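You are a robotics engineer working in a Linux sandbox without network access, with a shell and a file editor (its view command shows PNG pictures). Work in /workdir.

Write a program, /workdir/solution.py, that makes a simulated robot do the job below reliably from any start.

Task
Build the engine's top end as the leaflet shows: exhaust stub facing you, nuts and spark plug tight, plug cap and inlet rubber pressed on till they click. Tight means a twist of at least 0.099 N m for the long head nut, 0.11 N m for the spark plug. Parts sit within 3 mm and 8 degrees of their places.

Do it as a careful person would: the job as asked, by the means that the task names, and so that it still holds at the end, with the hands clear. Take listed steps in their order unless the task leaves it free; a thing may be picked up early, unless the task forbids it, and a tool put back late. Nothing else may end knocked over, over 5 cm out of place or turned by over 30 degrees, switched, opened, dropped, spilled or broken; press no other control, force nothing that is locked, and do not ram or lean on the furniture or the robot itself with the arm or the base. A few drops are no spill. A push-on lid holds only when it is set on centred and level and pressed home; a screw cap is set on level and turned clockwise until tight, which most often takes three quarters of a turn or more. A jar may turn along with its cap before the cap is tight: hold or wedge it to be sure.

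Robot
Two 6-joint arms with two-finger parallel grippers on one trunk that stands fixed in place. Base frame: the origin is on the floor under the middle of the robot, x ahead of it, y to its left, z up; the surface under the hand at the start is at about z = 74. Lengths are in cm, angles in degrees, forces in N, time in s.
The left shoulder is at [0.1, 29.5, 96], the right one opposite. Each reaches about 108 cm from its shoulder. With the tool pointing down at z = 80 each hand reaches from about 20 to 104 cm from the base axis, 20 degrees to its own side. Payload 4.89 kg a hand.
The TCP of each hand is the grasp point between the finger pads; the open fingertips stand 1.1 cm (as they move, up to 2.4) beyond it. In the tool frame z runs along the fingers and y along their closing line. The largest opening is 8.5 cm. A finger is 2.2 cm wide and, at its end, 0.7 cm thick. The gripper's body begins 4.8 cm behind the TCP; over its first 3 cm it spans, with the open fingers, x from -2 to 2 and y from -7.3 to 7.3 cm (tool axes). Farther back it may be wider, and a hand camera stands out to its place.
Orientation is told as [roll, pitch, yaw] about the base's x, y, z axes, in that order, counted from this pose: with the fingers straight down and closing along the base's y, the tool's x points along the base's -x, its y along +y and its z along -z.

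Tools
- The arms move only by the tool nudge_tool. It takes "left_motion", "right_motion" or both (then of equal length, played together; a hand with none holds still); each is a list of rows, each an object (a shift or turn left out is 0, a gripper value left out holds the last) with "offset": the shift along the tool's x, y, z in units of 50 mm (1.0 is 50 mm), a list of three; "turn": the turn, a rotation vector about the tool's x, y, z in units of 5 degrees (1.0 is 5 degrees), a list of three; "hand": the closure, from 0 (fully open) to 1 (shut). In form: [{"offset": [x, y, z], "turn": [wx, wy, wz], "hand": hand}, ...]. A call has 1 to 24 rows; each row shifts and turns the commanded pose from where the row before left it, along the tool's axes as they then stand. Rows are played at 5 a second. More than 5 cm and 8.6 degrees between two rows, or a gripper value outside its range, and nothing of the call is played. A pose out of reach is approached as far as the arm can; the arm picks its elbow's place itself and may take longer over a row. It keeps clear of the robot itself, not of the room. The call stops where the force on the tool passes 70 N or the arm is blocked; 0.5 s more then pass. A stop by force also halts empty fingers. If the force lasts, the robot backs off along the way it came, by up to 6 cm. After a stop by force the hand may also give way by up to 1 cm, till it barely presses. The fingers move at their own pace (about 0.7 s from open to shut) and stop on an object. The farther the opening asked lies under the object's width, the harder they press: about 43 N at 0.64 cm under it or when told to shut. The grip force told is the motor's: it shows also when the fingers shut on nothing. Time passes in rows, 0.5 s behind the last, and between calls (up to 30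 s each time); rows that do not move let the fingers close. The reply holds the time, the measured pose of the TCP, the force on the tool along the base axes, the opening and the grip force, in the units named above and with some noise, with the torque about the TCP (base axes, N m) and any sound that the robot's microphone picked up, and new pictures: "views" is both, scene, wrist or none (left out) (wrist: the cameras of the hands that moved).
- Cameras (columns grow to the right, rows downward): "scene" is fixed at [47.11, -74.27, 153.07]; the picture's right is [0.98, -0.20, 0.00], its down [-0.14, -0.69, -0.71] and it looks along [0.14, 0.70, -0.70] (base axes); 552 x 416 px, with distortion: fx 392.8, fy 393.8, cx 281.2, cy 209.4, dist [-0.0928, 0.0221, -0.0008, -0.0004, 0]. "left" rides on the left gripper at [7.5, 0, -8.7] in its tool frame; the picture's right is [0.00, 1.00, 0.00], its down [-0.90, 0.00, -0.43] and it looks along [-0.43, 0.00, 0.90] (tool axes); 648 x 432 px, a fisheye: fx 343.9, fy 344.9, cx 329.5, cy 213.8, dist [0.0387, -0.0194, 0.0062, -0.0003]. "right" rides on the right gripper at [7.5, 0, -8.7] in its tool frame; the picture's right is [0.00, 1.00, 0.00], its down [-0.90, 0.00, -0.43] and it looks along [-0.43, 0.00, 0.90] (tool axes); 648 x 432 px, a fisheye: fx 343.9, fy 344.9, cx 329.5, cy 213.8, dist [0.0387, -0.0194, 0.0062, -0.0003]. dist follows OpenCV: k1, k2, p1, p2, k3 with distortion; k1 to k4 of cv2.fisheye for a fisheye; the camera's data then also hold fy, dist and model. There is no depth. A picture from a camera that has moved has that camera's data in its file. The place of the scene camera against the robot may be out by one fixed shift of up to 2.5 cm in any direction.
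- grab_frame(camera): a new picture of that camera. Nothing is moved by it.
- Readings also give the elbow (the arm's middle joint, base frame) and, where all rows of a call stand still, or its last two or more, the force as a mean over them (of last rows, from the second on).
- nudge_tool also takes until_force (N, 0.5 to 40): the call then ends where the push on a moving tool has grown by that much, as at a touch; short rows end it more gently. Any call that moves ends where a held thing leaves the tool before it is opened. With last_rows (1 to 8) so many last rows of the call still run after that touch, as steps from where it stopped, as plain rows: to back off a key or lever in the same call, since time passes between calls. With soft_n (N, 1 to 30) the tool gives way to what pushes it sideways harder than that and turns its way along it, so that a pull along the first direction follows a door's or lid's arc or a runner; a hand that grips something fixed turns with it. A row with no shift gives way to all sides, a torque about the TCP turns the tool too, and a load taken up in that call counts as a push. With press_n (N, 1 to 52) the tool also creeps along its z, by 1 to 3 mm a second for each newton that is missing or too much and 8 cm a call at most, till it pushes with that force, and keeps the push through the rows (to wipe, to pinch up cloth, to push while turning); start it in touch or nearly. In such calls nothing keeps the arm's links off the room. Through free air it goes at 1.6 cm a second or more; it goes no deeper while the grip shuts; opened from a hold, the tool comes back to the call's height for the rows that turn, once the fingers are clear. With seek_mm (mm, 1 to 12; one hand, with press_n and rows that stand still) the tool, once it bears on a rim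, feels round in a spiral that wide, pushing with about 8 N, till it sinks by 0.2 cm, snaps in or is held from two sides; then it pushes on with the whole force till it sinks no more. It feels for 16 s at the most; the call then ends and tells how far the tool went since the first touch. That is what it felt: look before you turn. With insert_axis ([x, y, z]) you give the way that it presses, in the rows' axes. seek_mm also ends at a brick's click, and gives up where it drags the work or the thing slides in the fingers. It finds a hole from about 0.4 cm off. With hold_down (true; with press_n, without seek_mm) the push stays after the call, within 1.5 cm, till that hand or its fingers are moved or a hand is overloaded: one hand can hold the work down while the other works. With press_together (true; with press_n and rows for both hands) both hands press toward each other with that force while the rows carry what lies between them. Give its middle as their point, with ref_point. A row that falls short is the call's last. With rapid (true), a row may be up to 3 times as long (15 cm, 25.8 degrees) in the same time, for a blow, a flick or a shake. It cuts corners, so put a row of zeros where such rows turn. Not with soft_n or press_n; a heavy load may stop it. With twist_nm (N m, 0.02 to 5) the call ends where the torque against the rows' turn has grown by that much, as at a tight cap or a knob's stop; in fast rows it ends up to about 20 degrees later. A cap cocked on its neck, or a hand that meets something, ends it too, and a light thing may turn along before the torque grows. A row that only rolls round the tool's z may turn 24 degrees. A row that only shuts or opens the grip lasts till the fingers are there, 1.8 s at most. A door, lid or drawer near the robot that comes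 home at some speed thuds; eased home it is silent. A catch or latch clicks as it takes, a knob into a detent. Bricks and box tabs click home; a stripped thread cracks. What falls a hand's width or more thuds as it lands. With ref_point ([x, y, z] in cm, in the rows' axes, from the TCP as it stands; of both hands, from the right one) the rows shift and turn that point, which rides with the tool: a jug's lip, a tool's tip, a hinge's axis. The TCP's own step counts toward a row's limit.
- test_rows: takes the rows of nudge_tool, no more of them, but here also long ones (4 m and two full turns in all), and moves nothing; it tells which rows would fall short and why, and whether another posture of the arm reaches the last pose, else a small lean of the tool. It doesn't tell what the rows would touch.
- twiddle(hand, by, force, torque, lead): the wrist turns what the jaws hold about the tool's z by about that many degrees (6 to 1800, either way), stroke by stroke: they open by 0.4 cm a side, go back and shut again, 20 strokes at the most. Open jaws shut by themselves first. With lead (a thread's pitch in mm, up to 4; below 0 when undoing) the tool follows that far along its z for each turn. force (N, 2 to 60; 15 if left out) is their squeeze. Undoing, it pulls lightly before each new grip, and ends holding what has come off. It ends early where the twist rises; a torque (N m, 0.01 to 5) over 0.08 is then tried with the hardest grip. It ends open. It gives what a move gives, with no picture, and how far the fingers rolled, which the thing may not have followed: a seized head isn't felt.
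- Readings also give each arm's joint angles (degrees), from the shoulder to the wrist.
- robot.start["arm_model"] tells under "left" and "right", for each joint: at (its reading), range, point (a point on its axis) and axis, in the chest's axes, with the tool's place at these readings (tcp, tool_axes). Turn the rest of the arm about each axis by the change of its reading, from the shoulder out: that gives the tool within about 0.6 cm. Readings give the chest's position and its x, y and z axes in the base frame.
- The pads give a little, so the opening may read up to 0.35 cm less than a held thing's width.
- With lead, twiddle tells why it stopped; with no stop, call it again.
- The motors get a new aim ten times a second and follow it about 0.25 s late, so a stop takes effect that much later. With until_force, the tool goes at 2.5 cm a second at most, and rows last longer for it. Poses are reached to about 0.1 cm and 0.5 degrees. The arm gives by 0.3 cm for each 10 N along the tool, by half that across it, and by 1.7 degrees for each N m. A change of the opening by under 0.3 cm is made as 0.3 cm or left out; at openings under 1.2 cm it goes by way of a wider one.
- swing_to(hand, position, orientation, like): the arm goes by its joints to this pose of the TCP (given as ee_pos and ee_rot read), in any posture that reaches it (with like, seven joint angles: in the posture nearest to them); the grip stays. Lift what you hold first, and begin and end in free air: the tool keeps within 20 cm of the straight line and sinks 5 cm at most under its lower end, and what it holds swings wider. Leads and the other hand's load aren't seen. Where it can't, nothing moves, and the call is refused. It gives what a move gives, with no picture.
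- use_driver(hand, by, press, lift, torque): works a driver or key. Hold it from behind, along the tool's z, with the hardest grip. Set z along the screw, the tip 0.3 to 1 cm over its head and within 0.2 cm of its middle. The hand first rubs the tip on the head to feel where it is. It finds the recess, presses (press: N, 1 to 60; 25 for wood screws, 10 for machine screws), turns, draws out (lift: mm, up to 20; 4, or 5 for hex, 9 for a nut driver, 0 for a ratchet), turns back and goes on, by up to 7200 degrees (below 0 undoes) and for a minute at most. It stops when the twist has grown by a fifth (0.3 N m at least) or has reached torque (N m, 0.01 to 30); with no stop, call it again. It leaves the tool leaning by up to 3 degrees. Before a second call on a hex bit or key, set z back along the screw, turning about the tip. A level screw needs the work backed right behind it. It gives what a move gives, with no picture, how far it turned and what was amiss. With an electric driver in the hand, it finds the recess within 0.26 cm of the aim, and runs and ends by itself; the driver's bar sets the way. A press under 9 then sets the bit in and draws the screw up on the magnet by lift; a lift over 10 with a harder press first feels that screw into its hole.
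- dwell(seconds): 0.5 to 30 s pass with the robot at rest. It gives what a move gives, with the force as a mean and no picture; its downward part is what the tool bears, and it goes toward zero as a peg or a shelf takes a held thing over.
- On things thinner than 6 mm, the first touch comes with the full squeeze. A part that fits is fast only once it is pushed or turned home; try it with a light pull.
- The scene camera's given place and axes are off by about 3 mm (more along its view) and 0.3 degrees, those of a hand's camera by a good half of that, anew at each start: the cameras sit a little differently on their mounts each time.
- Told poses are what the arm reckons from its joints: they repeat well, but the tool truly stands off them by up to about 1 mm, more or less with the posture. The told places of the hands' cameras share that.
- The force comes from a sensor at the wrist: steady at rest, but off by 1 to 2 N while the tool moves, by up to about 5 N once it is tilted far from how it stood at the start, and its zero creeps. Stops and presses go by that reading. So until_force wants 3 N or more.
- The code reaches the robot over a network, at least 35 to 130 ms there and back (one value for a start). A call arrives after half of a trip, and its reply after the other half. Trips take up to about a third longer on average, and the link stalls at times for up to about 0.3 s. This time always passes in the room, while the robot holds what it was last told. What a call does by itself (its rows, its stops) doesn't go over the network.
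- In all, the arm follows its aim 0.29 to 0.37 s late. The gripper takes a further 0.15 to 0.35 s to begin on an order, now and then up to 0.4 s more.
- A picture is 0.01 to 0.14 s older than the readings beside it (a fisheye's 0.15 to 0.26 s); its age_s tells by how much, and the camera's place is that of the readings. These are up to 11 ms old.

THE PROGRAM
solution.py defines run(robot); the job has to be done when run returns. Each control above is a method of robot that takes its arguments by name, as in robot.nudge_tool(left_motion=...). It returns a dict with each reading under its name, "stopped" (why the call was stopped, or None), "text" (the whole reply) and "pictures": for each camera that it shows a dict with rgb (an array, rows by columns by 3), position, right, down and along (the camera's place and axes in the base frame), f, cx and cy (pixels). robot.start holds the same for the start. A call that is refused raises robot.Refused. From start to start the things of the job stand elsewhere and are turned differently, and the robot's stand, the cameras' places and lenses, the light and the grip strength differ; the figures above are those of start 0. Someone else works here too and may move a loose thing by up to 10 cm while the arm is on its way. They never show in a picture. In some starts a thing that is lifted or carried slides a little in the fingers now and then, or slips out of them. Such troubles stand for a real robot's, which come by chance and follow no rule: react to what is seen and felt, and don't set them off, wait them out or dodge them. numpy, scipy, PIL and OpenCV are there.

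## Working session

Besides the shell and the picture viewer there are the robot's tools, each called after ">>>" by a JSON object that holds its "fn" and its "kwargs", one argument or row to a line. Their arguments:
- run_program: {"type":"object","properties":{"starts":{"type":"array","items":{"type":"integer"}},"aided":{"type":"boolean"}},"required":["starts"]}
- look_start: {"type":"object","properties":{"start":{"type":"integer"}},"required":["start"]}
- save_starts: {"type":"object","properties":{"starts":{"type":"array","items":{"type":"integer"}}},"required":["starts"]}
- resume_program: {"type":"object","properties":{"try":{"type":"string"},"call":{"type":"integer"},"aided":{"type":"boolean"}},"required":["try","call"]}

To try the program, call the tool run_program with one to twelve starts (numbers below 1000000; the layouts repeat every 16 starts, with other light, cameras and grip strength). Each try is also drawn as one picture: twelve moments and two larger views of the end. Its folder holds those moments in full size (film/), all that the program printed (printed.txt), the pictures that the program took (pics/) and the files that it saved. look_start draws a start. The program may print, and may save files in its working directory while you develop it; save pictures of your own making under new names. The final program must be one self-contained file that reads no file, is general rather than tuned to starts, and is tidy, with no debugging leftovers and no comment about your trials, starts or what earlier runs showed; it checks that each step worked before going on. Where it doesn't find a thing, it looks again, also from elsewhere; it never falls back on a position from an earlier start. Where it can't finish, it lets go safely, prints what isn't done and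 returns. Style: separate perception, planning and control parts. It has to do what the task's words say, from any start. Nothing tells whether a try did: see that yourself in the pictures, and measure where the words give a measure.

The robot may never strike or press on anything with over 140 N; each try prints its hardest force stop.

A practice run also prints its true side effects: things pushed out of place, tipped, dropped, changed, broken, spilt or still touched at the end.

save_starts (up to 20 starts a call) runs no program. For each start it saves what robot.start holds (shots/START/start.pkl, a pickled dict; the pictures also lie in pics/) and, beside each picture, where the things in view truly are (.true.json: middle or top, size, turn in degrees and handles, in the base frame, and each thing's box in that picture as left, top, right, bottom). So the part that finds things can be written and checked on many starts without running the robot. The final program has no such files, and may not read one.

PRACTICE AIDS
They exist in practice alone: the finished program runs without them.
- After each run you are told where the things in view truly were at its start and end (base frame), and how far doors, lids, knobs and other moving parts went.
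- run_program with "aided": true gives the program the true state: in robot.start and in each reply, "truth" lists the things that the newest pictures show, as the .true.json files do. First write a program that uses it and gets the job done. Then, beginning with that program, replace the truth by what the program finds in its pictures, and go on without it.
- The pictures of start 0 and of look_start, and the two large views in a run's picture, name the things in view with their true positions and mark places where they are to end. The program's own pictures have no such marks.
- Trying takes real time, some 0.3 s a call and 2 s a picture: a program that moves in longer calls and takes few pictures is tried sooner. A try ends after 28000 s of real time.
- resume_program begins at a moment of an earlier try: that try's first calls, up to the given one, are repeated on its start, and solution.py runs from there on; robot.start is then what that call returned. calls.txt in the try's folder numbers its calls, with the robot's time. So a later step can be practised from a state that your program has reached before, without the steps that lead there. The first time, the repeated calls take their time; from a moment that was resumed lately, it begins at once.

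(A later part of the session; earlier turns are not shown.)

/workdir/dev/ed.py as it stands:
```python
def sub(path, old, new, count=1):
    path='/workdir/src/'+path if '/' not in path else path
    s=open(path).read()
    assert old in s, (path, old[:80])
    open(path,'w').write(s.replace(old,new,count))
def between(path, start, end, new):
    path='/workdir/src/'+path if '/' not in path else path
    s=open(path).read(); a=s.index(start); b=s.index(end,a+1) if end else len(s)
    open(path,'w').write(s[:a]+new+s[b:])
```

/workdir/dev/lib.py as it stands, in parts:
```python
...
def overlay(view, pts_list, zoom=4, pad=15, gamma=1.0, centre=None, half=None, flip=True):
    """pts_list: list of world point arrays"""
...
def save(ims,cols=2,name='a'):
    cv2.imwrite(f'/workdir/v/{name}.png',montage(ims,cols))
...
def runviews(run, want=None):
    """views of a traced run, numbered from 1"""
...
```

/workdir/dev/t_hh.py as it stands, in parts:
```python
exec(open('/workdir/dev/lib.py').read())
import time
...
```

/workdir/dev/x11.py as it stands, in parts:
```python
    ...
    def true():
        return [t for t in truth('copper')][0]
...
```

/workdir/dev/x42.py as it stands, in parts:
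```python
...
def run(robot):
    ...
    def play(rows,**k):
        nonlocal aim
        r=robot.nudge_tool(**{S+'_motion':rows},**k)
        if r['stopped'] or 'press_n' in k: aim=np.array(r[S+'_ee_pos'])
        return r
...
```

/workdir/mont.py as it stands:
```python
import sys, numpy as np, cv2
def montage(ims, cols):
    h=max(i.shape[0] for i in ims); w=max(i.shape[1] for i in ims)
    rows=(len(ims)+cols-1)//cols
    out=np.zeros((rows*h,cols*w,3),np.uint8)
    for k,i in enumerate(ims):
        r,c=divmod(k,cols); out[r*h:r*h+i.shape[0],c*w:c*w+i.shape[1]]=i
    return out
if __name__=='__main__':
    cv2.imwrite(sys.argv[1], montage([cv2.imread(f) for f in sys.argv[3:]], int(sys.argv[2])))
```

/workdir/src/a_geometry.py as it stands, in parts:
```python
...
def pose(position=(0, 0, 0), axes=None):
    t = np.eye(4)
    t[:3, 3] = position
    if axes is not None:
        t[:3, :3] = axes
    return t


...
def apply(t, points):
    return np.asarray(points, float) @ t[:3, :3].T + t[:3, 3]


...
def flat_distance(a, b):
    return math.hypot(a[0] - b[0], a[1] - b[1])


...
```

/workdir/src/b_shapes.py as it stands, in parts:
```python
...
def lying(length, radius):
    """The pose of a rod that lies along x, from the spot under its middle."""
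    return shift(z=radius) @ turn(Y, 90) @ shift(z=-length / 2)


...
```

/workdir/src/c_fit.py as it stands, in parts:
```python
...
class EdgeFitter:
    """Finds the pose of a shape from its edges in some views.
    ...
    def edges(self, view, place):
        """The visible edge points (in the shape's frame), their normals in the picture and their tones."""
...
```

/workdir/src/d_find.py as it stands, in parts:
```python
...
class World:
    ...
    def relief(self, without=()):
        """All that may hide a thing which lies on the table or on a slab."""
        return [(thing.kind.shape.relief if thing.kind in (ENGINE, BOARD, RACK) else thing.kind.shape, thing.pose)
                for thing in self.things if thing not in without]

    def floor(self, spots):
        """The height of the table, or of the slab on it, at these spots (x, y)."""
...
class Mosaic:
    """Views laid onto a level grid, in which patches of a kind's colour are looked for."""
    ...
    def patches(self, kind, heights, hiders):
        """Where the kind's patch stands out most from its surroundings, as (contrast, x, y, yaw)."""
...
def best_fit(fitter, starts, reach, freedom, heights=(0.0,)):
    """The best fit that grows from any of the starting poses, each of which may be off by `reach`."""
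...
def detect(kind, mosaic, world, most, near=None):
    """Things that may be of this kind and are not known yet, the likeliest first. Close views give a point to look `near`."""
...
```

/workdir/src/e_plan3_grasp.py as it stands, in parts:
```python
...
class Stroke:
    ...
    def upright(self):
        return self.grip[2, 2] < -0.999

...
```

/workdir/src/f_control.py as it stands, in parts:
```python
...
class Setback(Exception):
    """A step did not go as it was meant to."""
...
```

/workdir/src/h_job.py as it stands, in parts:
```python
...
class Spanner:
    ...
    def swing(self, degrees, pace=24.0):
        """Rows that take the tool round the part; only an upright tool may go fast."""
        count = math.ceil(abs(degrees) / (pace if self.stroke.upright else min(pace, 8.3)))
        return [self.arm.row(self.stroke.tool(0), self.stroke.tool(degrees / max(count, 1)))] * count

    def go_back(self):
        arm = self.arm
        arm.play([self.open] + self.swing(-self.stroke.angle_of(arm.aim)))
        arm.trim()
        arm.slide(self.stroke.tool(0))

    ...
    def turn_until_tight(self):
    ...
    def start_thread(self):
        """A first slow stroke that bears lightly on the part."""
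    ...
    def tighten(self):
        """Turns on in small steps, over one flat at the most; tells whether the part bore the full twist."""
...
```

```bash
cd /workdir && python3 - <<'E'
exec(open('dev/ed.py').read())
between('h_job.py','    def turn_until_tight','    def start_thread','''    def turn_until_tight(self):
        sweep = self.stroke.sweep
        self.start_thread()
        for _ in range(round(self.MOST_TURNS * 360 / sweep)):
            resists = self.arm.play([self.shut] + self.swing(sweep, self.thread.pace), twist_nm=0.1)['stopped']
            self.go_back()
            if resists:
                if self.tighten():
                    return
                self.go_back()
        raise Setback('the thread does not take hold')

''')
E
grep -n "====\|SETBACK\|detect\|-- pick\|shove\|aloft" runs/034_start34/log.txt | sed 's/  */ /g' | cut -d: -f2- | cut -c1-190 | awk '/==== dowel/{p=1} /==== green/{p=0} p' | head -50; cat src/g_scout.py
```

```text
 70 151.7 ==== dowel (-2.9, 2.9)
 76 166.2 detect dowel v[17, 18]: [ 88.75 -39.34 75.68] c0.45 s0.87 z1.00
 76 166.2 -- pick [ 88.75 -39.34 75.68] z1.00
 114 256.4 ==== dowel (2.9, -2.9)
 120 270.3 detect dowel v[23, 24]: [ 74.95 -23.94 75.49] c0.59 s0.56 z-0.00; [67.11 -7.01 74.59] c0.14 s0.46 z0.00
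 126 287.9 detect dowel v[25, 26]: [67.06 -7.01 74.59] c0.35 s0.66 z-0.00; [ 74.71 -25.44 75.49] c0.07 s0.61 z0.00
 132 299.8 detect dowel v[27, 28]: [57.92 -6.67 74.59] c0.15 s0.73 z-0.00; [ 75.09 -24.15 75.49] c0.21 s0.53 z-0.00; [67.13 -7.17 74.59] c0.14 s0.49 z0.00
 138 316.0 detect dowel v[29, 30]: [67.07 -6.76 74.58] c0.27 s0.63 z-0.00
 138 316.0 SETBACK the dowel is not where it seemed to be
 144 330.2 detect dowel v[31, 32]: [ 74.93 -24. 75.49] c0.56 s0.57 z-0.00; [67.1 -7.12 74.59] c0.12 s0.46 z0.00
 150 347.7 detect dowel v[33, 34]: [67.16 -6.94 74.59] c0.35 s0.62 z0.00; [ 74.73 -25.48 75.49] c0.09 s0.55 z0.00
 156 359.2 detect dowel v[35, 36]: [ 74.93 -24. 75.49] c0.28 s0.57 z-0.00; [54.03 -2.03 74.59] c0.22 s0.62 z0.00; [67.12 -6.97 74.59] c0.15 s0.48 z0.00
 162 375.1 detect dowel v[37, 38]: [67.06 -6.73 74.59] c0.33 s0.65 z-0.00; [ 68.73 -11.15 74.59] c0.18 s0.48 z-0.00
 162 375.1 SETBACK the dowel is not where it seemed to be
 168 386.6 detect dowel v[39, 40]: [ 74.85 -23.96 75.49] c0.54 s0.59 z0.00; [57.93 -6.65 74.59] c0.18 s0.75 z-0.00; [67.1 -6.98 74.59] c0.13 s0.44 z0.00
 174 402.5 detect dowel v[41, 42]: [67.08 -6.73 74.57] c0.29 s0.69 z-0.00
 180 415.1 detect dowel v[43, 44]: [ 74.88 -23.95 75.49] c0.57 s0.64 z-0.00; [67.12 -7.01 74.59] c0.12 s0.53 z0.00
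 186 429.4 detect dowel v[45, 46]: [67.08 -7.03 74.59] c0.47 s0.69 z-0.00; [ 74.69 -25.28 75.49] c0.09 s0.44 z0.00
 186 429.4 SETBACK the dowel is not where it seemed to be
 192 441.7 detect dowel v[47, 48]: [57.92 -6.63 74.59] c0.17 s0.73 z-0.00; [67.1 -7.02 74.59] c0.15 s0.46 z0.00
 198 459.6 detect dowel v[49, 50]: [67.1 -6.75 74.57] c0.28 s0.79 z-0.00; [74.17 0.03 75.37] c0.28 s0.26 z0.00
 204 472.5 detect dowel v[51, 52]: [ 74.97 -24.03 75.49] c0.52 s0.59 z-0.00; [67.1 -7.14 74.6 ] c0.15 s0.47 z0.00
 210 491.8 detect dowel v[53, 54]: [ 74.75 -25.2 75.49] c0.14 s0.42 z0.00
 210 491.8 SETBACK the dowel is not where it seemed to be
 216 505.8 detect dowel v[55, 56]: [ 74.74 -25.28 75.48] c0.13 s0.42 z-0.00
 223 523.2 detect dowel v[57, 58]: [67.06 -7.04 74.59] c0.58 s0.77 z-0.00; [ 74.76 -25.33 75.48] c0.14 s0.51 z-0.00
 229 542.8 detect dowel v[59, 60]: [ 48.87 -14.05 74.59] c0.26 s0.59 z-0.00; [67.45 -7.08 74.59] c0.16 s0.39 z0.00
 235 556.2 detect dowel v[61, 62]: [ 65.95 -19.64 74.59] c0.24 s0.30 z0.00; [ 48.34 -15.24 74.59] c0.08 s0.25 z0.00
 235 556.2 SETBACK the dowel is not where it seemed to be
 241 567.4 detect dowel v[63, 64]: [ 67. -19.75 74.59] c0.22 s0.29 z-0.00; [ 48.56 -15.11 74.59] c0.05 s0.34 z-0.00
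 247 579.4 detect dowel v[65, 66]: [ 66.67 -19.85 74.59] c0.18 s0.32 z-0.00
 247 579.4 SETBACK the dowel is not where it seemed to be
 255 602.6 detect dowel v[67, 68]: [84.69 42.5 75.48] c0.28 s0.49 z-0.00; [87.98 39.1 75.49] c0.10 s0.39 z-0.00; [89.07 40. 75.49] c0.07 s0.43 z0.00
 261 616.9 detect dowel v[69, 70]: [83.86 28.61 75.49] c0.34 s0.56 z0.00; [83.31 41.04 75.48] c0.17 s0.41 z-0.00
 267 628.9 detect dowel v[71, 72]: [88.23 34.57 75.49] c0.17 s0.40 z-0.00; [85.1 34.75 75.49] c0.19 s0.33 z-0.00; [82.38 28.73 75.48] c0.17 s0.37 z-0.00
 275 652.5 detect dowel v[73, 74]: [83.02 29. 75.5 ] c0.16 s0.45 z0.00; [88.23 34.56 75.49] c0.13 s0.44 z0.00; [85.7 34.19 75.49] c0.11 s0.34 z-0.00
 275 652.5 SETBACK the dowel is not where it seemed to be
 281 675.2 detect dowel v[75, 76]: [83.34 41.01 75.48] c0.24 s0.50 z-0.00; [87.88 42.08 75.49] c0.19 s0.44 z-0.00
 287 691.7 detect dowel v[77, 78]: [82.24 27.96 75.49] c0.42 s0.53 z-0.00; [87.25 26.88 75.49] c0.40 s0.48 z-0.00; [83.21 41.12 75.49] c0.11 s0.41 z-0.00
 293 706.2 detect dowel v[79, 80]: [87.16 26.06 75.49] c0.15 s0.42 z-0.00; [83.55 28.08 75.49] c0.19 s0.31 z0.00
 300 723.0 detect dowel v[81, 82]: [69.22 10.31 74.59] c0.26 s0.59 z0.00; [87.98 40.99 75.49] c0.20 s0.51 z-0.00; [82.25 27.88 75.49] c0.19 s0.40 z-0.00
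 300 723.0 SETBACK the dowel is not where it seemed to be
 306 740.5 detect dowel v[83, 84]: [81.78 28.38 75.49] c0.35 s0.49 z-0.00; [83.29 29.76 75.7 ] c0.31 s0.40 z1.00; [85.06 40.46 75.49] c0.25 s0.36 z-0.00
 312 755.3 detect dowel v[85, 86]: [82.53 27.41 75.49] c0.20 s0.43 z0.00; [83.67 33.4 75.49] c0.19 s0.34 z0.00
 319 776.4 detect dowel v[87, 88]: [84.19 34.41 75.49] c0.16 s0.38 z-0.00; [82.5 27.46 75.48] c0.16 s0.37 z-0.00; [81.24 27.55 75.49] c0.05 s0.46 z-0.00
 319 776.4 SETBACK the dowel is not where it seemed to be
 373 884.2 detect barrel v[104, 105]: [64.39 17.67 77.35] c0.54 s0.91 z1.00; [62.27 33.48 77.4 ] c0.12 s0.14 z1.00
 373 884.2 detect head v[104, 105]: [64.86 33.26 75.27] c0.30 s0.88 z1.00
 373 884.2 detect green gasket v[104, 105]: [83.77 23.62 75.74] c0.62 s0.98 z1.00
 373 884.2 detect copper gasket v[104, 105]: [85.46 37.52 75.75] c0.64 s0.97 z1.00


# ======================================================================================
# Control: taking the pictures that perception needs
# ======================================================================================

TABLE = 74.0
STOCK = {ENGINE: 1, LEAFLET: 1, BOARD: 1, RACK: 1, BARREL: 1, HEAD: 1, GREEN: 1, COPPER: 1,
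         RUBBER: 1, CAP: 1, NUT: 4, PLUG: 1, WASHER: 4, DOWEL: 2}


class Scout:
    """Looks for things with the hand cameras and keeps the world up to date."""

    AREA = (-34, -68), (34, 52)
    OUTLOOKS = {'left': [((-16, 0), (-26, 4)), ((14, 4), (8, 14)), ((6, 26), (0, 30)), ((-16, 26), (-24, 28))],
                'right': [((-16, -16), (-24, -18)), ((14, -10), (8, -20)), ((8, -40), (0, -42)), ((-16, -40), (-24, -42))]}

    def __init__(self, crew):
        self.crew, self.world = crew, crew.world
        self.guesses, self.blanks = [], []
        self.surveys = 0
        self.searches = {}  # for each kind, how often it has been searched for since it last fell

    def view_from(self, arm, target, eyes, costs, floor=None):
        planner = self.crew.planner(arm, [FULL_OPENING], self.world.things, floor)
        tools = vantages(planner, arm.mount, arm.joints, target, eyes, costs, self.world.relief())
        self.crew.travel(arm, tools, FULL_OPENING, floor)
        return arm.look()

    def close_views(self, arm, target, distance, taken=()):
        """Two views of a point from different sides."""
        views = []
        for _ in range(2):
            views.append(self.view_from(arm, target, *close_eyes(target, distance, [*taken, *views])))
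        return views

    def overviews(self, middle):
        """Views from high up that cover the table round `middle`; each survey takes them from other places."""
        aside = 9 * min(self.surveys, 1) * level(130 * self.surveys)
        offsets = lattice(15, 5, (-3, 0, 4))
        floor = None if self.world.loose(ENGINE) else self.world.table + 27.5
        self.surveys += 1
        views = []
        for arm in self.crew.arms:
            for target, eye in self.OUTLOOKS[arm.side]:
                with contextlib.suppress(Setback):
                    views.append((arm, self.view_from(arm, middle + (*target, 0), middle + (*eye, 40) + aside + offsets,
                                                      np.linalg.norm(offsets, axis=1) / 12, floor)))
        return views

    def comb(self, point):
        """Closer views that cover the table round a point."""
        offsets, views = lattice(12, 4, (0, 4, 8)), []
        for target in (*point[:2], self.world.table) + lattice(16, 16) @ turn(Z, 30 * self.surveys)[:3, :3]:
            if self.world.inland(target) > 0:
                with contextlib.suppress(Setback):
                    eyes = target + 26 * Z + offsets
                    views.append(self.view_from(self.crew.nearest(point), target, eyes, np.linalg.norm(offsets, axis=1) / 10))
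        return views

    def begin(self):
        """Measures the cameras' seats and finds the crankcase, and then all else."""
        views = [(arm, arm.look()) for arm in self.crew.arms]
        middle = np.r_[np.mean([arm.kinematics.points[0][:2] for arm in self.crew.arms], 0) + (68, 0), self.world.table]
        engines = detect(ENGINE, Mosaic([view for _, view in views], middle[:2] - 33, middle[:2] + 33, self.world.table), self.world, 1)
        if engines and engines[0].belief > 0.05:
            middle = engines[0].pose[:3, 3]
        for _ in range(3):
            views += self.overviews(middle)
            for arm in self.crew.arms:
                own = [view for bearer, view in views if bearer is arm]
                arm.mount = measure_mount([view for view in own if view.width > FULL_OPENING - 0.2] or own)
                for view in own:
                    view.seat(arm.mount)
            self.take_stock([view for _, view in views], middle, STOCK)
            if self.world.loose(ENGINE):
                return
        raise Setback('the crankcase was not found')

    def take_stock(self, views, middle, kinds):
        """Finds anew the loose things of these kinds; the less likely finds are kept as guesses."""
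        world = self.world
        world.things = [thing for thing in world.things if thing.fitted or thing.kind not in kinds]
        self.guesses = [thing for thing in self.guesses if thing.kind not in kinds]
        mosaic = Mosaic(views, *(middle[:2] + self.AREA), world.table)
        world.outline = mosaic.table_outline(world.table)
        for kind in kinds:
            wanted = STOCK[kind] - sum(thing.kind is kind for thing in world.things)
            found = detect(kind, mosaic, world, wanted + (4 if kind.little else 1)) if wanted > 0 else []
            for thing in found:
                thing.contrast *= 0.4 ** sum(other is kind and flat_distance(spot, thing.middle) < 1.2 for other, spot in self.blanks)
                if not kind.height:
                    thing.pose = upright((*thing.pose[:2, 3], world.table), heading(thing.pose[:3, 0]))
            found = sorted((thing for thing in found if thing.belief > 0.04), key=lambda thing: -thing.belief)
            world.things += found[:wanted]
            self.guesses += found[wanted:]

    def note_lost(self, kind, point):
        """Expects a part that has fallen from this point on the floor below it."""
        self.world.things.append(Thing(kind, pose((*point[:2], self.world.floor(point)))))
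        self.world.falls[kind], self.searches[kind] = point, 0
        self.guesses = [thing for thing in self.guesses if thing.kind is not kind]

    def give_up(self, thing):
        """Forgets a find that has come to nothing, and thinks less of later finds at its spot."""
        self.world.things = [other for other in self.world.things if other is not thing]
        self.blanks.append((thing.kind, thing.middle))

    def search_engine(self, kind):
        """Looks whether a part has stayed on top of the engine; gives it or None."""
        top = apply(self.world.engine, (0, 0, max(self.world.ledges)))
        views = self.close_views(self.crew.nearest(top), top, 22)
        thing = detect_aloft(kind, views + self.close_views(self.crew.nearest(top), top, 22, views), self.world)
        if thing:
            self.world.things.append(thing)
        return thing

    def search(self, kind):
        """Looks for a part all over the table, or every third time on the engine if it fell near that."""
        middle, count = self.world.engine[:3, 3], self.searches.get(kind, 0)
        point = self.world.falls.get(kind, middle)
        self.searches[kind] = count + 1
        if count % 3 == 1 and flat_distance(point, middle) < 14:
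            self.search_engine(kind)
        else:
            views = [view for _, view in self.overviews(middle)] + self.comb(middle if count % 3 else point)
            self.take_stock(views, middle, [kind for kind in STOCK if kind.height])

    def likeliest(self, kind):
        """The loose thing that is most likely of this kind; searches if none is known."""
        while not self.world.loose(kind):
            guesses = [thing for thing in self.guesses if thing.kind is kind]
            if guesses:
                self.guesses.remove(guesses[0])
                self.world.things.append(guesses[0])
            elif self.searches.get(kind, 0) < 5:
                self.search(kind)
            else:
                raise Setback(f'no {kind.name} was found')
        return max(self.world.loose(kind), key=lambda thing: thing.belief)

    def close_up(self, arm, thing):
        """Looks closely at a thing, or for it nearby if it has been moved; gives it as it is now."""
        world, views = self.world, []
        if thing.middle[2] > world.table + 10:
            world.things.remove(thing)
            thing = self.search_engine(thing.kind)
            if thing:
                return thing
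            raise Setback('the part is no longer on the engine')
        for _ in range(4):
            views += self.close_views(arm, thing.middle, (19 if thing.small else 25) + 3 * len(views), views)
            world.things.remove(thing)
            mosaic = Mosaic(views, thing.middle[:2] - 17, thing.middle[:2] + 17, world.table)
            found = min(filter(is_sure, detect(thing.kind, mosaic, world, 3, thing.middle)), default=None,
                        key=lambda other: flat_distance(other.middle, thing.middle) - 30 * other.belief)
            if not found and len(views) > 2:
                self.give_up(thing)
                break
            world.things.append(found or thing)
            if found and flat_distance(found.middle, thing.middle) < 2.5:
                return found
            if found:
                thing, views = found, []
        raise Setback(f'the {thing.kind.name} is not where it seemed to be')
```

```bash
cd /workdir && python3 - <<'E'
import json
for s in (34,36):
    d=json.load(open(f'/workdir/shots/{s}/pics/000_scene.true.json'))
    print(s,[(t['centre'],t['tilt']) for t in [v for k,v in d.items() if isinstance(v,list) and v and isinstance(v[0],dict)][0] if 'dowel' in t['name']] if any(isinstance(v,list) and v for v in d.values()) else d.keys())
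E
grep "detect dowel" runs/034_start34/log.txt | head -1 | cut -c1-300;  grep "detect dowel\|-- pick" runs/034_start34/log.txt | sed -n '36,46p' | sed 's/  */ /g'| cut -c1-250; echo; grep -n "====\|SETBACK\|detect dowel\|-- pick\|shove\|aloft\|plan " runs/034_start36/log.txt | sed 's/  */ /g' | cut -d: -f2- | cut -c1-170 | awk '/==== dowel/{p=1} /==== green/{p=0} p' | head -40
```

```text
34 [([67.1, -6.7, 74.6], 90), ([88.8, -39.4, 75.7], 0)]
36 [([62.6, -6.5, 74.8], 0), ([66.9, 3.9, 74.8], 0)]
  31   48.1 detect dowel v[9, 10]: [ 88.73 -39.31  75.7 ] c0.33 s0.75 z1.00; [66.92 -6.72 74.59] c0.27 s0.76 z-0.00; [95.7  46.94 74.59] c0.22 s0.50 z0.00; [88.81 40.37 75.49] c0.15 s0.70 z-0.00
 312 755.3 detect dowel v[85, 86]: [82.53 27.41 75.49] c0.20 s0.43 z0.00; [83.67 33.4 75.49] c0.19 s0.34 z0.00
 319 776.4 detect dowel v[87, 88]: [84.19 34.41 75.49] c0.16 s0.38 z-0.00; [82.5 27.46 75.48] c0.16 s0.37 z-0.00; [81.24 27.55 75.49] c0.05 s0.46 z-0.00
 373 884.2 detect dowel v[104, 105]: [77.09 -5.69 75.37] c0.24 s0.79 z0.00; [ 72.9 -30.57 75.49] c0.17 s0.66 z0.00; [67.12 -7.07 74.6 ] c0.16 s0.50 z0.00; [48.91 -8.6 74.8 ] c0.16 s0.42 z1.00
 382 931.0 detect dowel v[106, 107]: [67.64 -6.95 74.59] c0.31 s0.49 z0.00; [67.54 -3.32 74.59] c0.24 s0.43 z0.00; [76.78 -5.64 75.37] c0.11 s0.39 z0.00
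 388 947.0 detect dowel v[108, 109]: [ 74.93 -23.98 75.49] c0.19 s0.57 z-0.00; [67.09 -6.93 74.59] c0.17 s0.57 z0.00
 394 960.0 detect dowel v[110, 111]: [67.08 -6.83 74.59] c0.55 s0.68 z-0.00; [ 74.61 -25.07 75.7 ] c0.14 s0.43 z1.00
 400 977.1 detect dowel v[112, 113]: [ 75.07 -24.11 75.49] c0.44 s0.53 z-0.00; [67.09 -7.16 74.59] c0.17 s0.41 z0.00
 406 989.1 detect dowel v[114, 115]: [67.08 -6.83 74.59] c0.57 s0.68 z0.00; [ 74.76 -25.34 75.48] c0.14 s0.55 z-0.00
 412 1006.4 detect dowel v[116, 117]: [ 74.89 -23.99 75.49] c0.49 s0.63 z0.00; [67.11 -7.16 74.59] c0.17 s0.37 z0.00
 418 1019.7 detect dowel v[118, 119]: [67.1 -7.03 74.59] c0.71 s0.78 z-0.00; [ 74.72 -25.29 75.49] c0.10 s0.54 z0.00
 424 1032.6 detect dowel v[120, 121]: [49.07 -1.62 74.59] c0.21 s0.49 z-0.00; [67.08 -7. 74.59] c0.17 s0.48 z0.00

 84 174.3 ==== dowel (-2.9, 2.9)
 84 174.3 plan right cost 1.03 lean 32 open 2.5 direct True
 90 192.8 detect dowel v[20, 21]: [62.59 -6.46 74.8 ] c0.56 s0.83 z1.00
 90 192.8 plan right cost 1.04 lean 24 open 2.5 direct True
 90 192.8 -- pick [62.59 -6.46 74.8 ] z1.00
 103 222.6 SETBACK the right arm did not get through (stopped in row 14 (right hand): the held thing left the tool; the commanded pose is now the measured one)
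 105 226.0 plan right cost 0.99 lean 32 open 2.5 direct True
 111 240.8 detect dowel v[24, 25]: [74.24 17.1 74.59] c0.49 s0.71 z-0.00; [ 74.13 -14.26 74.59] c0.28 s0.75 z0.00; [ 74.5 -16.27 74.59] c0.31 s0.55 z0.00; [69.01 15.92 74
 117 254.1 detect dowel v[26, 27]: [66.59 5.29 74.58] c0.33 s0.48 z0.00
 117 254.1 plan right cost 2.22 lean 30 open 2.5 direct True
 117 254.1 -- pick [66.59 5.29 74.58] z0.00
 126 274.0 SETBACK the fingers missed the dowel
 126 274.0 plan right cost 2.55 lean 24 open 2.5 direct True
 132 290.1 detect dowel v[29, 30]: [83.23 19.42 75.49] c0.50 s0.61 z0.00; [82. 18.5 75.49] c0.47 s0.57 z0.00; [ 63.33 -10.45 74.59] c0.58 s0.46 z0.00; [64.08 -8.98 74.8 ]
 138 305.2 detect dowel v[31, 32]: [65.9 5.03 74.59] c0.33 s0.68 z-0.00; [66.06 4.04 74.59] c0.35 s0.42 z-0.00; [49.26 0.1 74.59] c0.21 s0.68 z0.00; [ 65.82 -20.66 75.49]
 144 320.7 detect dowel v[33, 34]: [65.88 5.1 74.58] c0.36 s0.80 z-0.00
 144 320.7 plan right cost 2.60 lean 30 open 2.5 direct True
 144 320.7 -- pick [65.88 5.1 74.58] z-0.00
 185 406.7 ==== dowel (2.9, -2.9)
 185 406.7 plan right cost 1.01 lean 50 open 2.5 direct True
 192 427.2 detect dowel v[39, 40]: [69.01 16. 74.59] c0.60 s0.62 z0.00; [63.83 -8.91 74.8 ] c0.52 s0.48 z1.00; [75.22 15.58 74.59] c0.36 s0.44 z0.00; [76.13 16.16 74.59] 
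 198 441.8 detect dowel v[41, 42]: [78.52 32.82 75.49] c0.30 s0.57 z0.00; [76.37 33.67 75.49] c0.29 s0.50 z0.00; [69.07 17.3 74.59] c0.21 s0.37 z0.00; [69.04 16.06 74.6 ]
 204 457.3 detect dowel v[43, 44]: [96.41 47.27 74.8 ] c0.35 s0.28 z1.00; [82.19 34.54 75.49] c0.14 s0.61 z0.00; [80.69 34.41 75.49] c0.15 s0.49 z0.00; [76.85 34.08 75.49
 210 473.4 detect dowel v[45, 46]: [82.42 34.4 75.49] c0.24 s0.55 z0.00
 210 473.4 plan left NONE
 210 473.4 -- shove [82.42 34.4 75.49]
 210 473.4 SETBACK neither hand gets to the part
 210 473.4 SETBACK the dowel cannot be taken there
 267 608.8 detect dowel v[61, 62]: [69.01 16.01 74.6 ] c0.30 s0.58 z0.00; [79.56 42.38 75.49] c0.23 s0.69 z0.00; [82.39 34.5 75.49] c0.24 s0.58 z-0.00; [ 81.71 -43.34 74.
 267 608.8 plan left cost 2.66 lean 12 open 3.4 direct False
 275 654.7 detect dowel v[63, 64]: [69.01 16.49 74.58] c0.25 s0.71 z-0.00
 275 654.7 plan left NONE
 275 654.7 -- shove [69.01 16.49 74.58]
 281 695.6 shoved to [73.9 22.85 74.58]
 281 695.6 plan left cost 2.12 lean 24 open 2.9 direct False
 287 711.1 detect dowel v[65, 66]: [71.98 19.88 74.59] c0.17 s0.67 z-0.00; [79.24 32.99 75.49] c0.22 s0.44 z-0.00; [82.76 34.57 75.49] c0.24 s0.40 z-0.00
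 293 726.9 detect dowel v[67, 68]: [79. 34.26 75.49] c0.33 s0.41 z-0.00; [72.02 20.27 74.59] c0.17 s0.41 z-0.00
 299 743.6 detect dowel v[69, 70]: [71.98 19.8 74.54] c0.22 s0.77 z-0.00
 299 743.6 plan left cost 1.30 lean 40 open 2.5 direct True
 299 743.6 -- pick [71.98 19.8 74.54] z-0.00
```

```bash
cd /workdir && cat > dev/t_dw.py <<'E'
exec(open('/workdir/dev/lib.py').read())
ims=[]
def crop(run,ns,p):
    V=runviews(run,set(ns))
    for n in ns:
        v=V[n]; im=overlay(v,[],zoom=3,centre=p,half=30); im=cv2.resize(im,(180,180)); cv2.putText(im,'%s %d %.0fcm'%(run[-2:],n,np.linalg.norm(v.eye-p)),(2,12),0,0.4,(0,0,255),1); ims.append(im)
crop('034_start34',(23,24,25,26,57,58,118,119),(67.1,-6.7,74.6))
crop('034_start34',(23,24,25,26),(74.9,-24,75.5))
crop('034_start36',(24,25,39,40),(69.0,16,74.6))
crop('034_start36',(24,25),(74.24,17.1,74.6))
crop('034_start36',(26,27,33,34),(66.2,5.2,74.6))
crop('034_start36',(69,70),(72,19.8,74.6))
save(ims,8)
E
OMP_NUM_THREADS=1 python3 dev/t_dw.py; grep -n "def shades" -A22 src/c_fit.py src/a_geometry.py | cut -c1-170; cat src/e_plan2_sight.py
```

```text
src/c_fit.py:46:    def shades(self, uv):
src/c_fit.py-47-        """Light, red and yellow of each pixel, as log ratios to the greyish colour that prevails at the pixels uv."""
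src/c_fit.py-48-        logs = np.log(self.smooth + 10)
src/c_fit.py-49-        some = sample(logs, uv)
src/c_fit.py-50-        middle = np.median(some[np.argsort(np.ptp(some, axis=1))[:len(some) // 2 + 1]], 0)
src/c_fit.py-51-        for _ in range(3):
src/c_fit.py-52-            middle = np.median(some[np.argsort(np.ptp(some - middle, axis=1))[:len(some) // 2 + 1]], 0)
src/c_fit.py-53-        return (logs - middle) @ np.array([[1 / 3, 1, 0.5], [1 / 3, -1, 0.5], [1 / 3, 0, -1]], np.float32)
src/c_fit.py-54-
src/c_fit.py-55-    def behind_hand(self, points, grown=0.1):
src/c_fit.py-56-        to_tool = inverse(self.tool)
src/c_fit.py-57-        return hand_shape(self.width).hides(apply(to_tool, points), apply(to_tool, self.eye), grown)
src/c_fit.py-58-
src/c_fit.py-59-    def covered_by(self, placed):
src/c_fit.py-60-        """A mask of the pixels that these (shape, pose) pairs cover."""
src/c_fit.py-61-        mask = np.zeros(self.rgb.shape[:2], np.uint8)
src/c_fit.py-62-        for shape, place in placed:
src/c_fit.py-63-            for solid in shape.solids:
src/c_fit.py-64-                points = apply(place, solid.wire)
src/c_fit.py-65-                points = points[unit(points - self.eye) @ self.camera[:3, 2] > 0.15]
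src/c_fit.py-66-                if len(points) > 2:
src/c_fit.py-67-                    hull = cv2.convexHull(np.round(8 * self.project(points)).astype(np.int32))
src/c_fit.py-68-                    cv2.fillConvexPoly(mask, hull, 1, shift=3)


# ======================================================================================
# Planning: where to look from
# ======================================================================================

def camera_poses(eyes, target, aside=6.0):
    """Camera poses at each eye, in every roll, with the target a little off the middle, away from the fingers."""
    cameras = []
    for eye in eyes:
        ahead = unit(target - eye)
        for roll in range(0, 360, 30):
            right = unit(np.cross(level(roll), ahead))
            cameras.append(pose(eye, np.c_[right, np.cross(ahead, right), ahead]))
    return np.array(cameras) @ turn(X, -aside)


def vantages(planner, mount, joints, target, eyes, costs, hiders=()):
    """Tool poses from which the camera has a free sight of the target, the handiest first."""
    eyes, costs = np.asarray(eyes), np.asarray(costs, float)
    rim = target + np.r_[[np.zeros(3)], np.c_[circle(0.9, corners=4), np.zeros(4)]]
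    costs = costs + [3 * np.mean(hidden_by(hiders, rim, eye)) for eye in eyes]
    tools = camera_poses(eyes, target) @ inverse(mount)
    postures = planner.kinematics.solve(tools)
    costs = np.repeat(costs, len(tools) // len(eyes)) + np.linalg.norm((postures - joints) * Planner.WEIGHTS, axis=1) / 200
    order = [i for i in np.argsort(costs) if np.isfinite(costs[i])]
    for first in range(0, len(order), 40):
        batch = order[first:first + 40]
        yield from (tools[i] for i, room in zip(batch, planner.clearance(postures[batch])) if room >= 2.0)


def close_eyes(target, distance, taken):
    """Places for the camera round a target, with their costs; those far from the views already taken are cheap."""
    eyes, costs = [], []
    for farther, slant, bearing in itertools.product((0, 4, 9), (12, 25, 38, 50), range(0, 360, 30)):
        way = apply(turn(level(bearing), slant), Z)
        apart = min((angle_between(way, view.eye - target) for view in taken), default=90)
        eyes.append(target + (distance + farther) * way)
        costs.append(farther / 10 + abs(slant - 25) / 50 + max(0, 38 - apart) / 12)
    return eyes, costs
```

View /workdir/v/a.png

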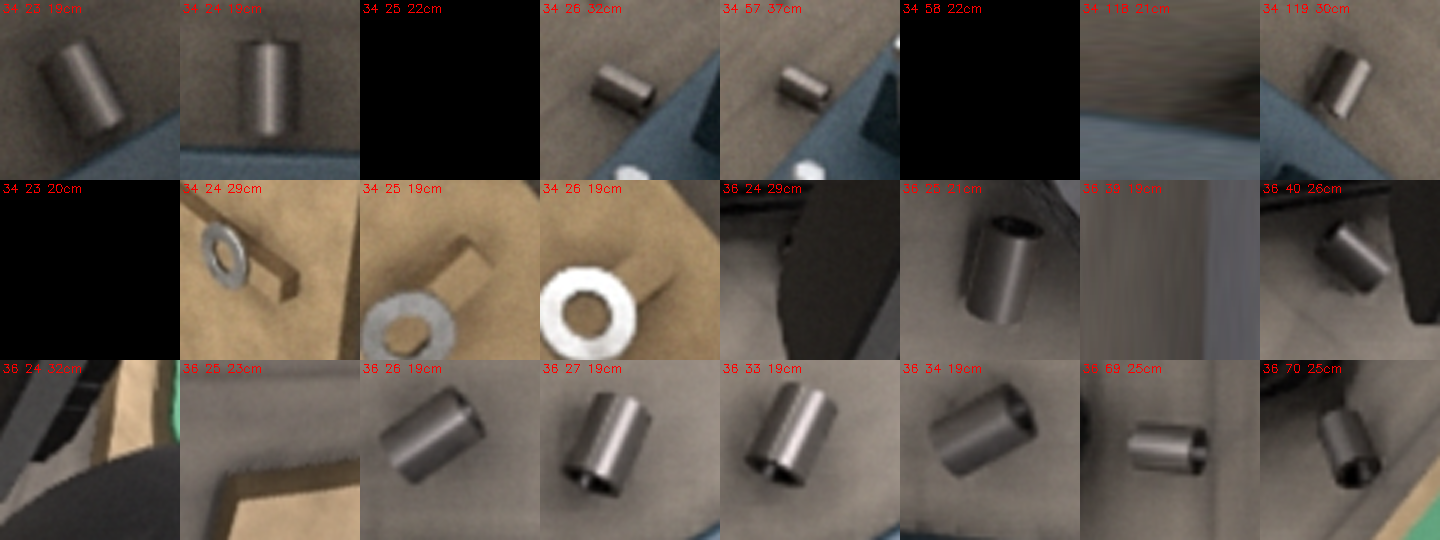

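```bash
cd /workdir && cat > dev/t_dw.py <<'E'
exec(open('/workdir/dev/lib.py').read())
ims=[]
def go(run,ns,p):
    V=runviews(run,set(ns)); vs=[V[n] for n in ns]; w=vs[-1].world; p=np.array(p)
    w.things=[t for t in w.things if not (t.kind is DOWEL and not t.fitted)]
    m=Mosaic(vs,p[:2]-17,p[:2]+17,74.); hid=w.relief()
    P=sorted(m.patches(DOWEL,w.floor(m.grid),hid),key=lambda q:flat_distance(q[1:3],p))[:2]; print(run,ns,np.round(P,2).tolist())
    T=detect(DOWEL,m,w,3,p); t=min(T,key=lambda t:flat_distance(t.middle,p)); print('  ',t.middle,t.pose[:3,2],t.support)
    f=EdgeFitter(DOWEL.shape,vs,DOWEL.tint,hid)
    best=max((best_fit(f,[upright((*p[:2],74),a)@lying(1.6,.59)],.6,(0.5,0.5,0.03,0.3,0.3,8)) for a in range(0,180,10)),key=lambda r:r.support)
    print('   best',apply(best.pose,(0,0,.8)),best.pose[:3,2],best.support)
    for q in (t.pose,best.pose):
        for v in vs:
            ims.append(cv2.resize(overlay(v,[apply(q,f.edges(v,q)[0])],zoom=4,centre=p,half=28),(224,224)))
go('034_start34',(23,24),(67.1,-6.7,74.6))
go('034_start36',(26,27),(66.2,5.2,74.6))
go('034_start36',(33,34),(65.9,5.1,74.6))
save(ims,4)
E
OMP_NUM_THREADS=1 python3 dev/t_dw.py
```

```text
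034_start34 (23, 24) [[0.12, 67.35, -6.7, 0.0], [0.07, 68.85, -11.7, 0.0]]
   [67.113 -7.01  74.591] [ 1.    -0.004  0.   ] 0.4550898203592814
   best [67.126 -6.987 74.589] [0.999 0.037 0.   ] 0.4491017964071856
034_start36 (26, 27) [[0.31, 65.95, 4.7, 0.0], [0.07, 68.45, 9.95, 0.0]]
   [65.965  4.919 74.591] [0.98  0.197 0.   ] 0.430622009569378
   best [65.98   4.935 74.58 ] [-0.566  0.824 -0.   ] 0.7792792792792793
034_start36 (33, 34) [[0.28, 65.9, 5.1, 0.0], [0.08, 68.4, 9.85, 0.0]]
   [65.876  5.104 74.578] [-0.551  0.834 -0.   ] 0.8209606986899564
   best [65.876  5.103 74.578] [-0.554  0.832 -0.   ] 0.8253275109170306
```

View /workdir/v/a.png

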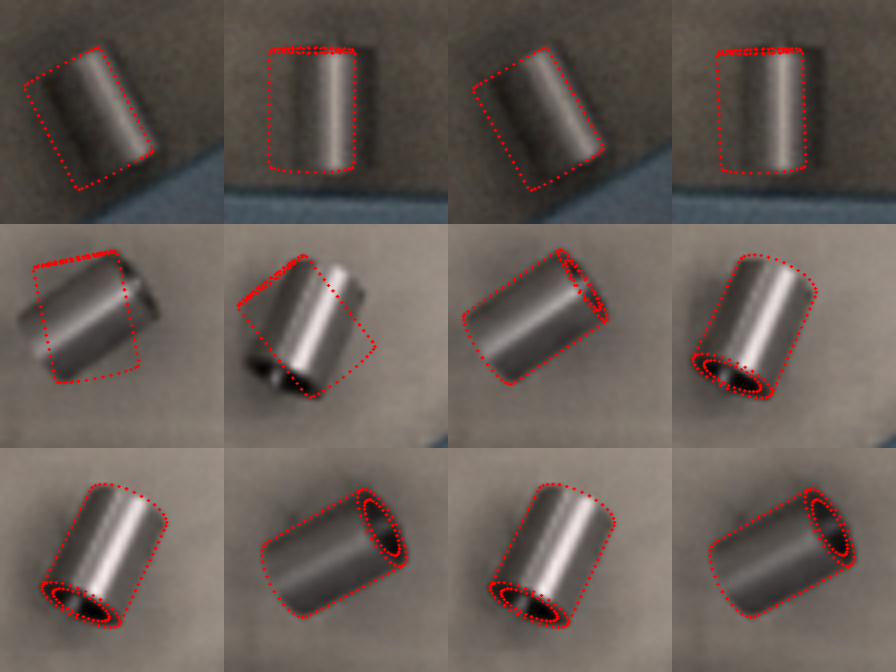

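```bash
cd /workdir && cat dev/t_dowel.py | head -30; sed -n '/^class Prism/,/^class Mark/p' src/a_geometry.py | head -70
```

```text
exec(open('/workdir/dev/lib.py').read())
import re
ims=[]
for s in sys.argv[1:]:
    run='021_start'+s if len(s)<4 else s
    L=open(glob.glob(f'/workdir/runs/{run}*')[0]+'/log.txt').read()
    seg=L[L.index('==== green'):]; seg=seg[:seg.index('==== barrel')] if '==== barrel' in seg else seg
    ns=[int(x) for x in re.findall(r'ON v(\d+)',seg)]
    if ns: ns=[ns[0]]
    else: continue
    V=runviews(run,set(ns))
    for n in ns:
        v=V[n]; w=v.world; e=fit_engine([v],w).pose
        for st in DOWEL_STUDS:
            ring=lambda z: apply(e,np.c_[circle(0.59,*st,16),np.full(16,z)])
            im=overlay(v,[ring(14.9)[::2],ring(15.4)[::2]],4,centre=apply(e,(*st,14.8)),half=22,gamma=0.7)
            cv2.putText(im,s,(2,12),0,0.45,(0,255,255),1); ims.append(im)
save(ims,8)
class Prism:
    """A convex outline drawn up from z0 to z1, narrowed to `taper` at the top and set at `place`.

    tone is +1 for a thing brighter than its background, -1 for a darker one, 0 if it may be either.
    edges names those worth looking for: t(op), b(ottom), s(ides).
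    """

    def __init__(self, outline, z0, z1, taper=1.0, place=np.eye(4), tone=0, edges='tbs'):
        middle = outline.mean(0)
        low = np.c_[outline, np.full(len(outline), z0)]
        high = np.c_[middle + (outline - middle) * taper, np.full(len(outline), z1)]
        self.low, self.high = apply(place, low), apply(place, high)
        self.up = place[:3, 2]
        self.sides = unit(np.cross(np.roll(self.low, -1, 0) - self.low, self.high - self.low))
        self.normals = np.vstack([self.sides, self.up, -self.up])
        self.offsets = np.sum(self.normals * np.vstack([self.low, self.high[:1], self.low[:1]]), 1)
        self.tone, self.edges = tone, edges
        corners = np.r_[self.low, self.high]
        self.wire = np.r_[corners, (corners + np.r_[np.roll(self.low, 1, 0), np.roll(self.high, 1, 0)]) / 2]

    def segments(self):
        """Each edge as (start, end, normal of one face, normal of the other, tone, always shown)."""
        for i, side in enumerate(self.sides):
            j = (i + 1) % len(self.sides)
            if 't' in self.edges:
                yield self.high[i], self.high[j], self.up, side, self.tone, False
            if 'b' in self.edges:
                yield self.low[i], self.low[j], -self.up, side, self.tone, False
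            if 's' in self.edges:
                yield self.low[i], self.high[i], self.sides[i - 1], side, self.tone, False

    def distance(self, points):
        """A lower bound of the distance from the solid, negative inside."""
        return (points @ self.normals.T - self.offsets).max(-1)

    def hides(self, points, eye, grown=-0.02):
        start = points @ self.normals.T - self.offsets - grown
        rate = (eye - points) @ self.normals.T
        crossing = -start / np.where(np.abs(rate) < 1e-9, 1e-9, rate)
        enter = np.where(rate < 0, crossing, 0).max(1)
        leave = np.where(rate >= 0, crossing, 1).min(1)
        return np.maximum(enter, 0) < np.minimum(leave, 1)


class Mark:
```

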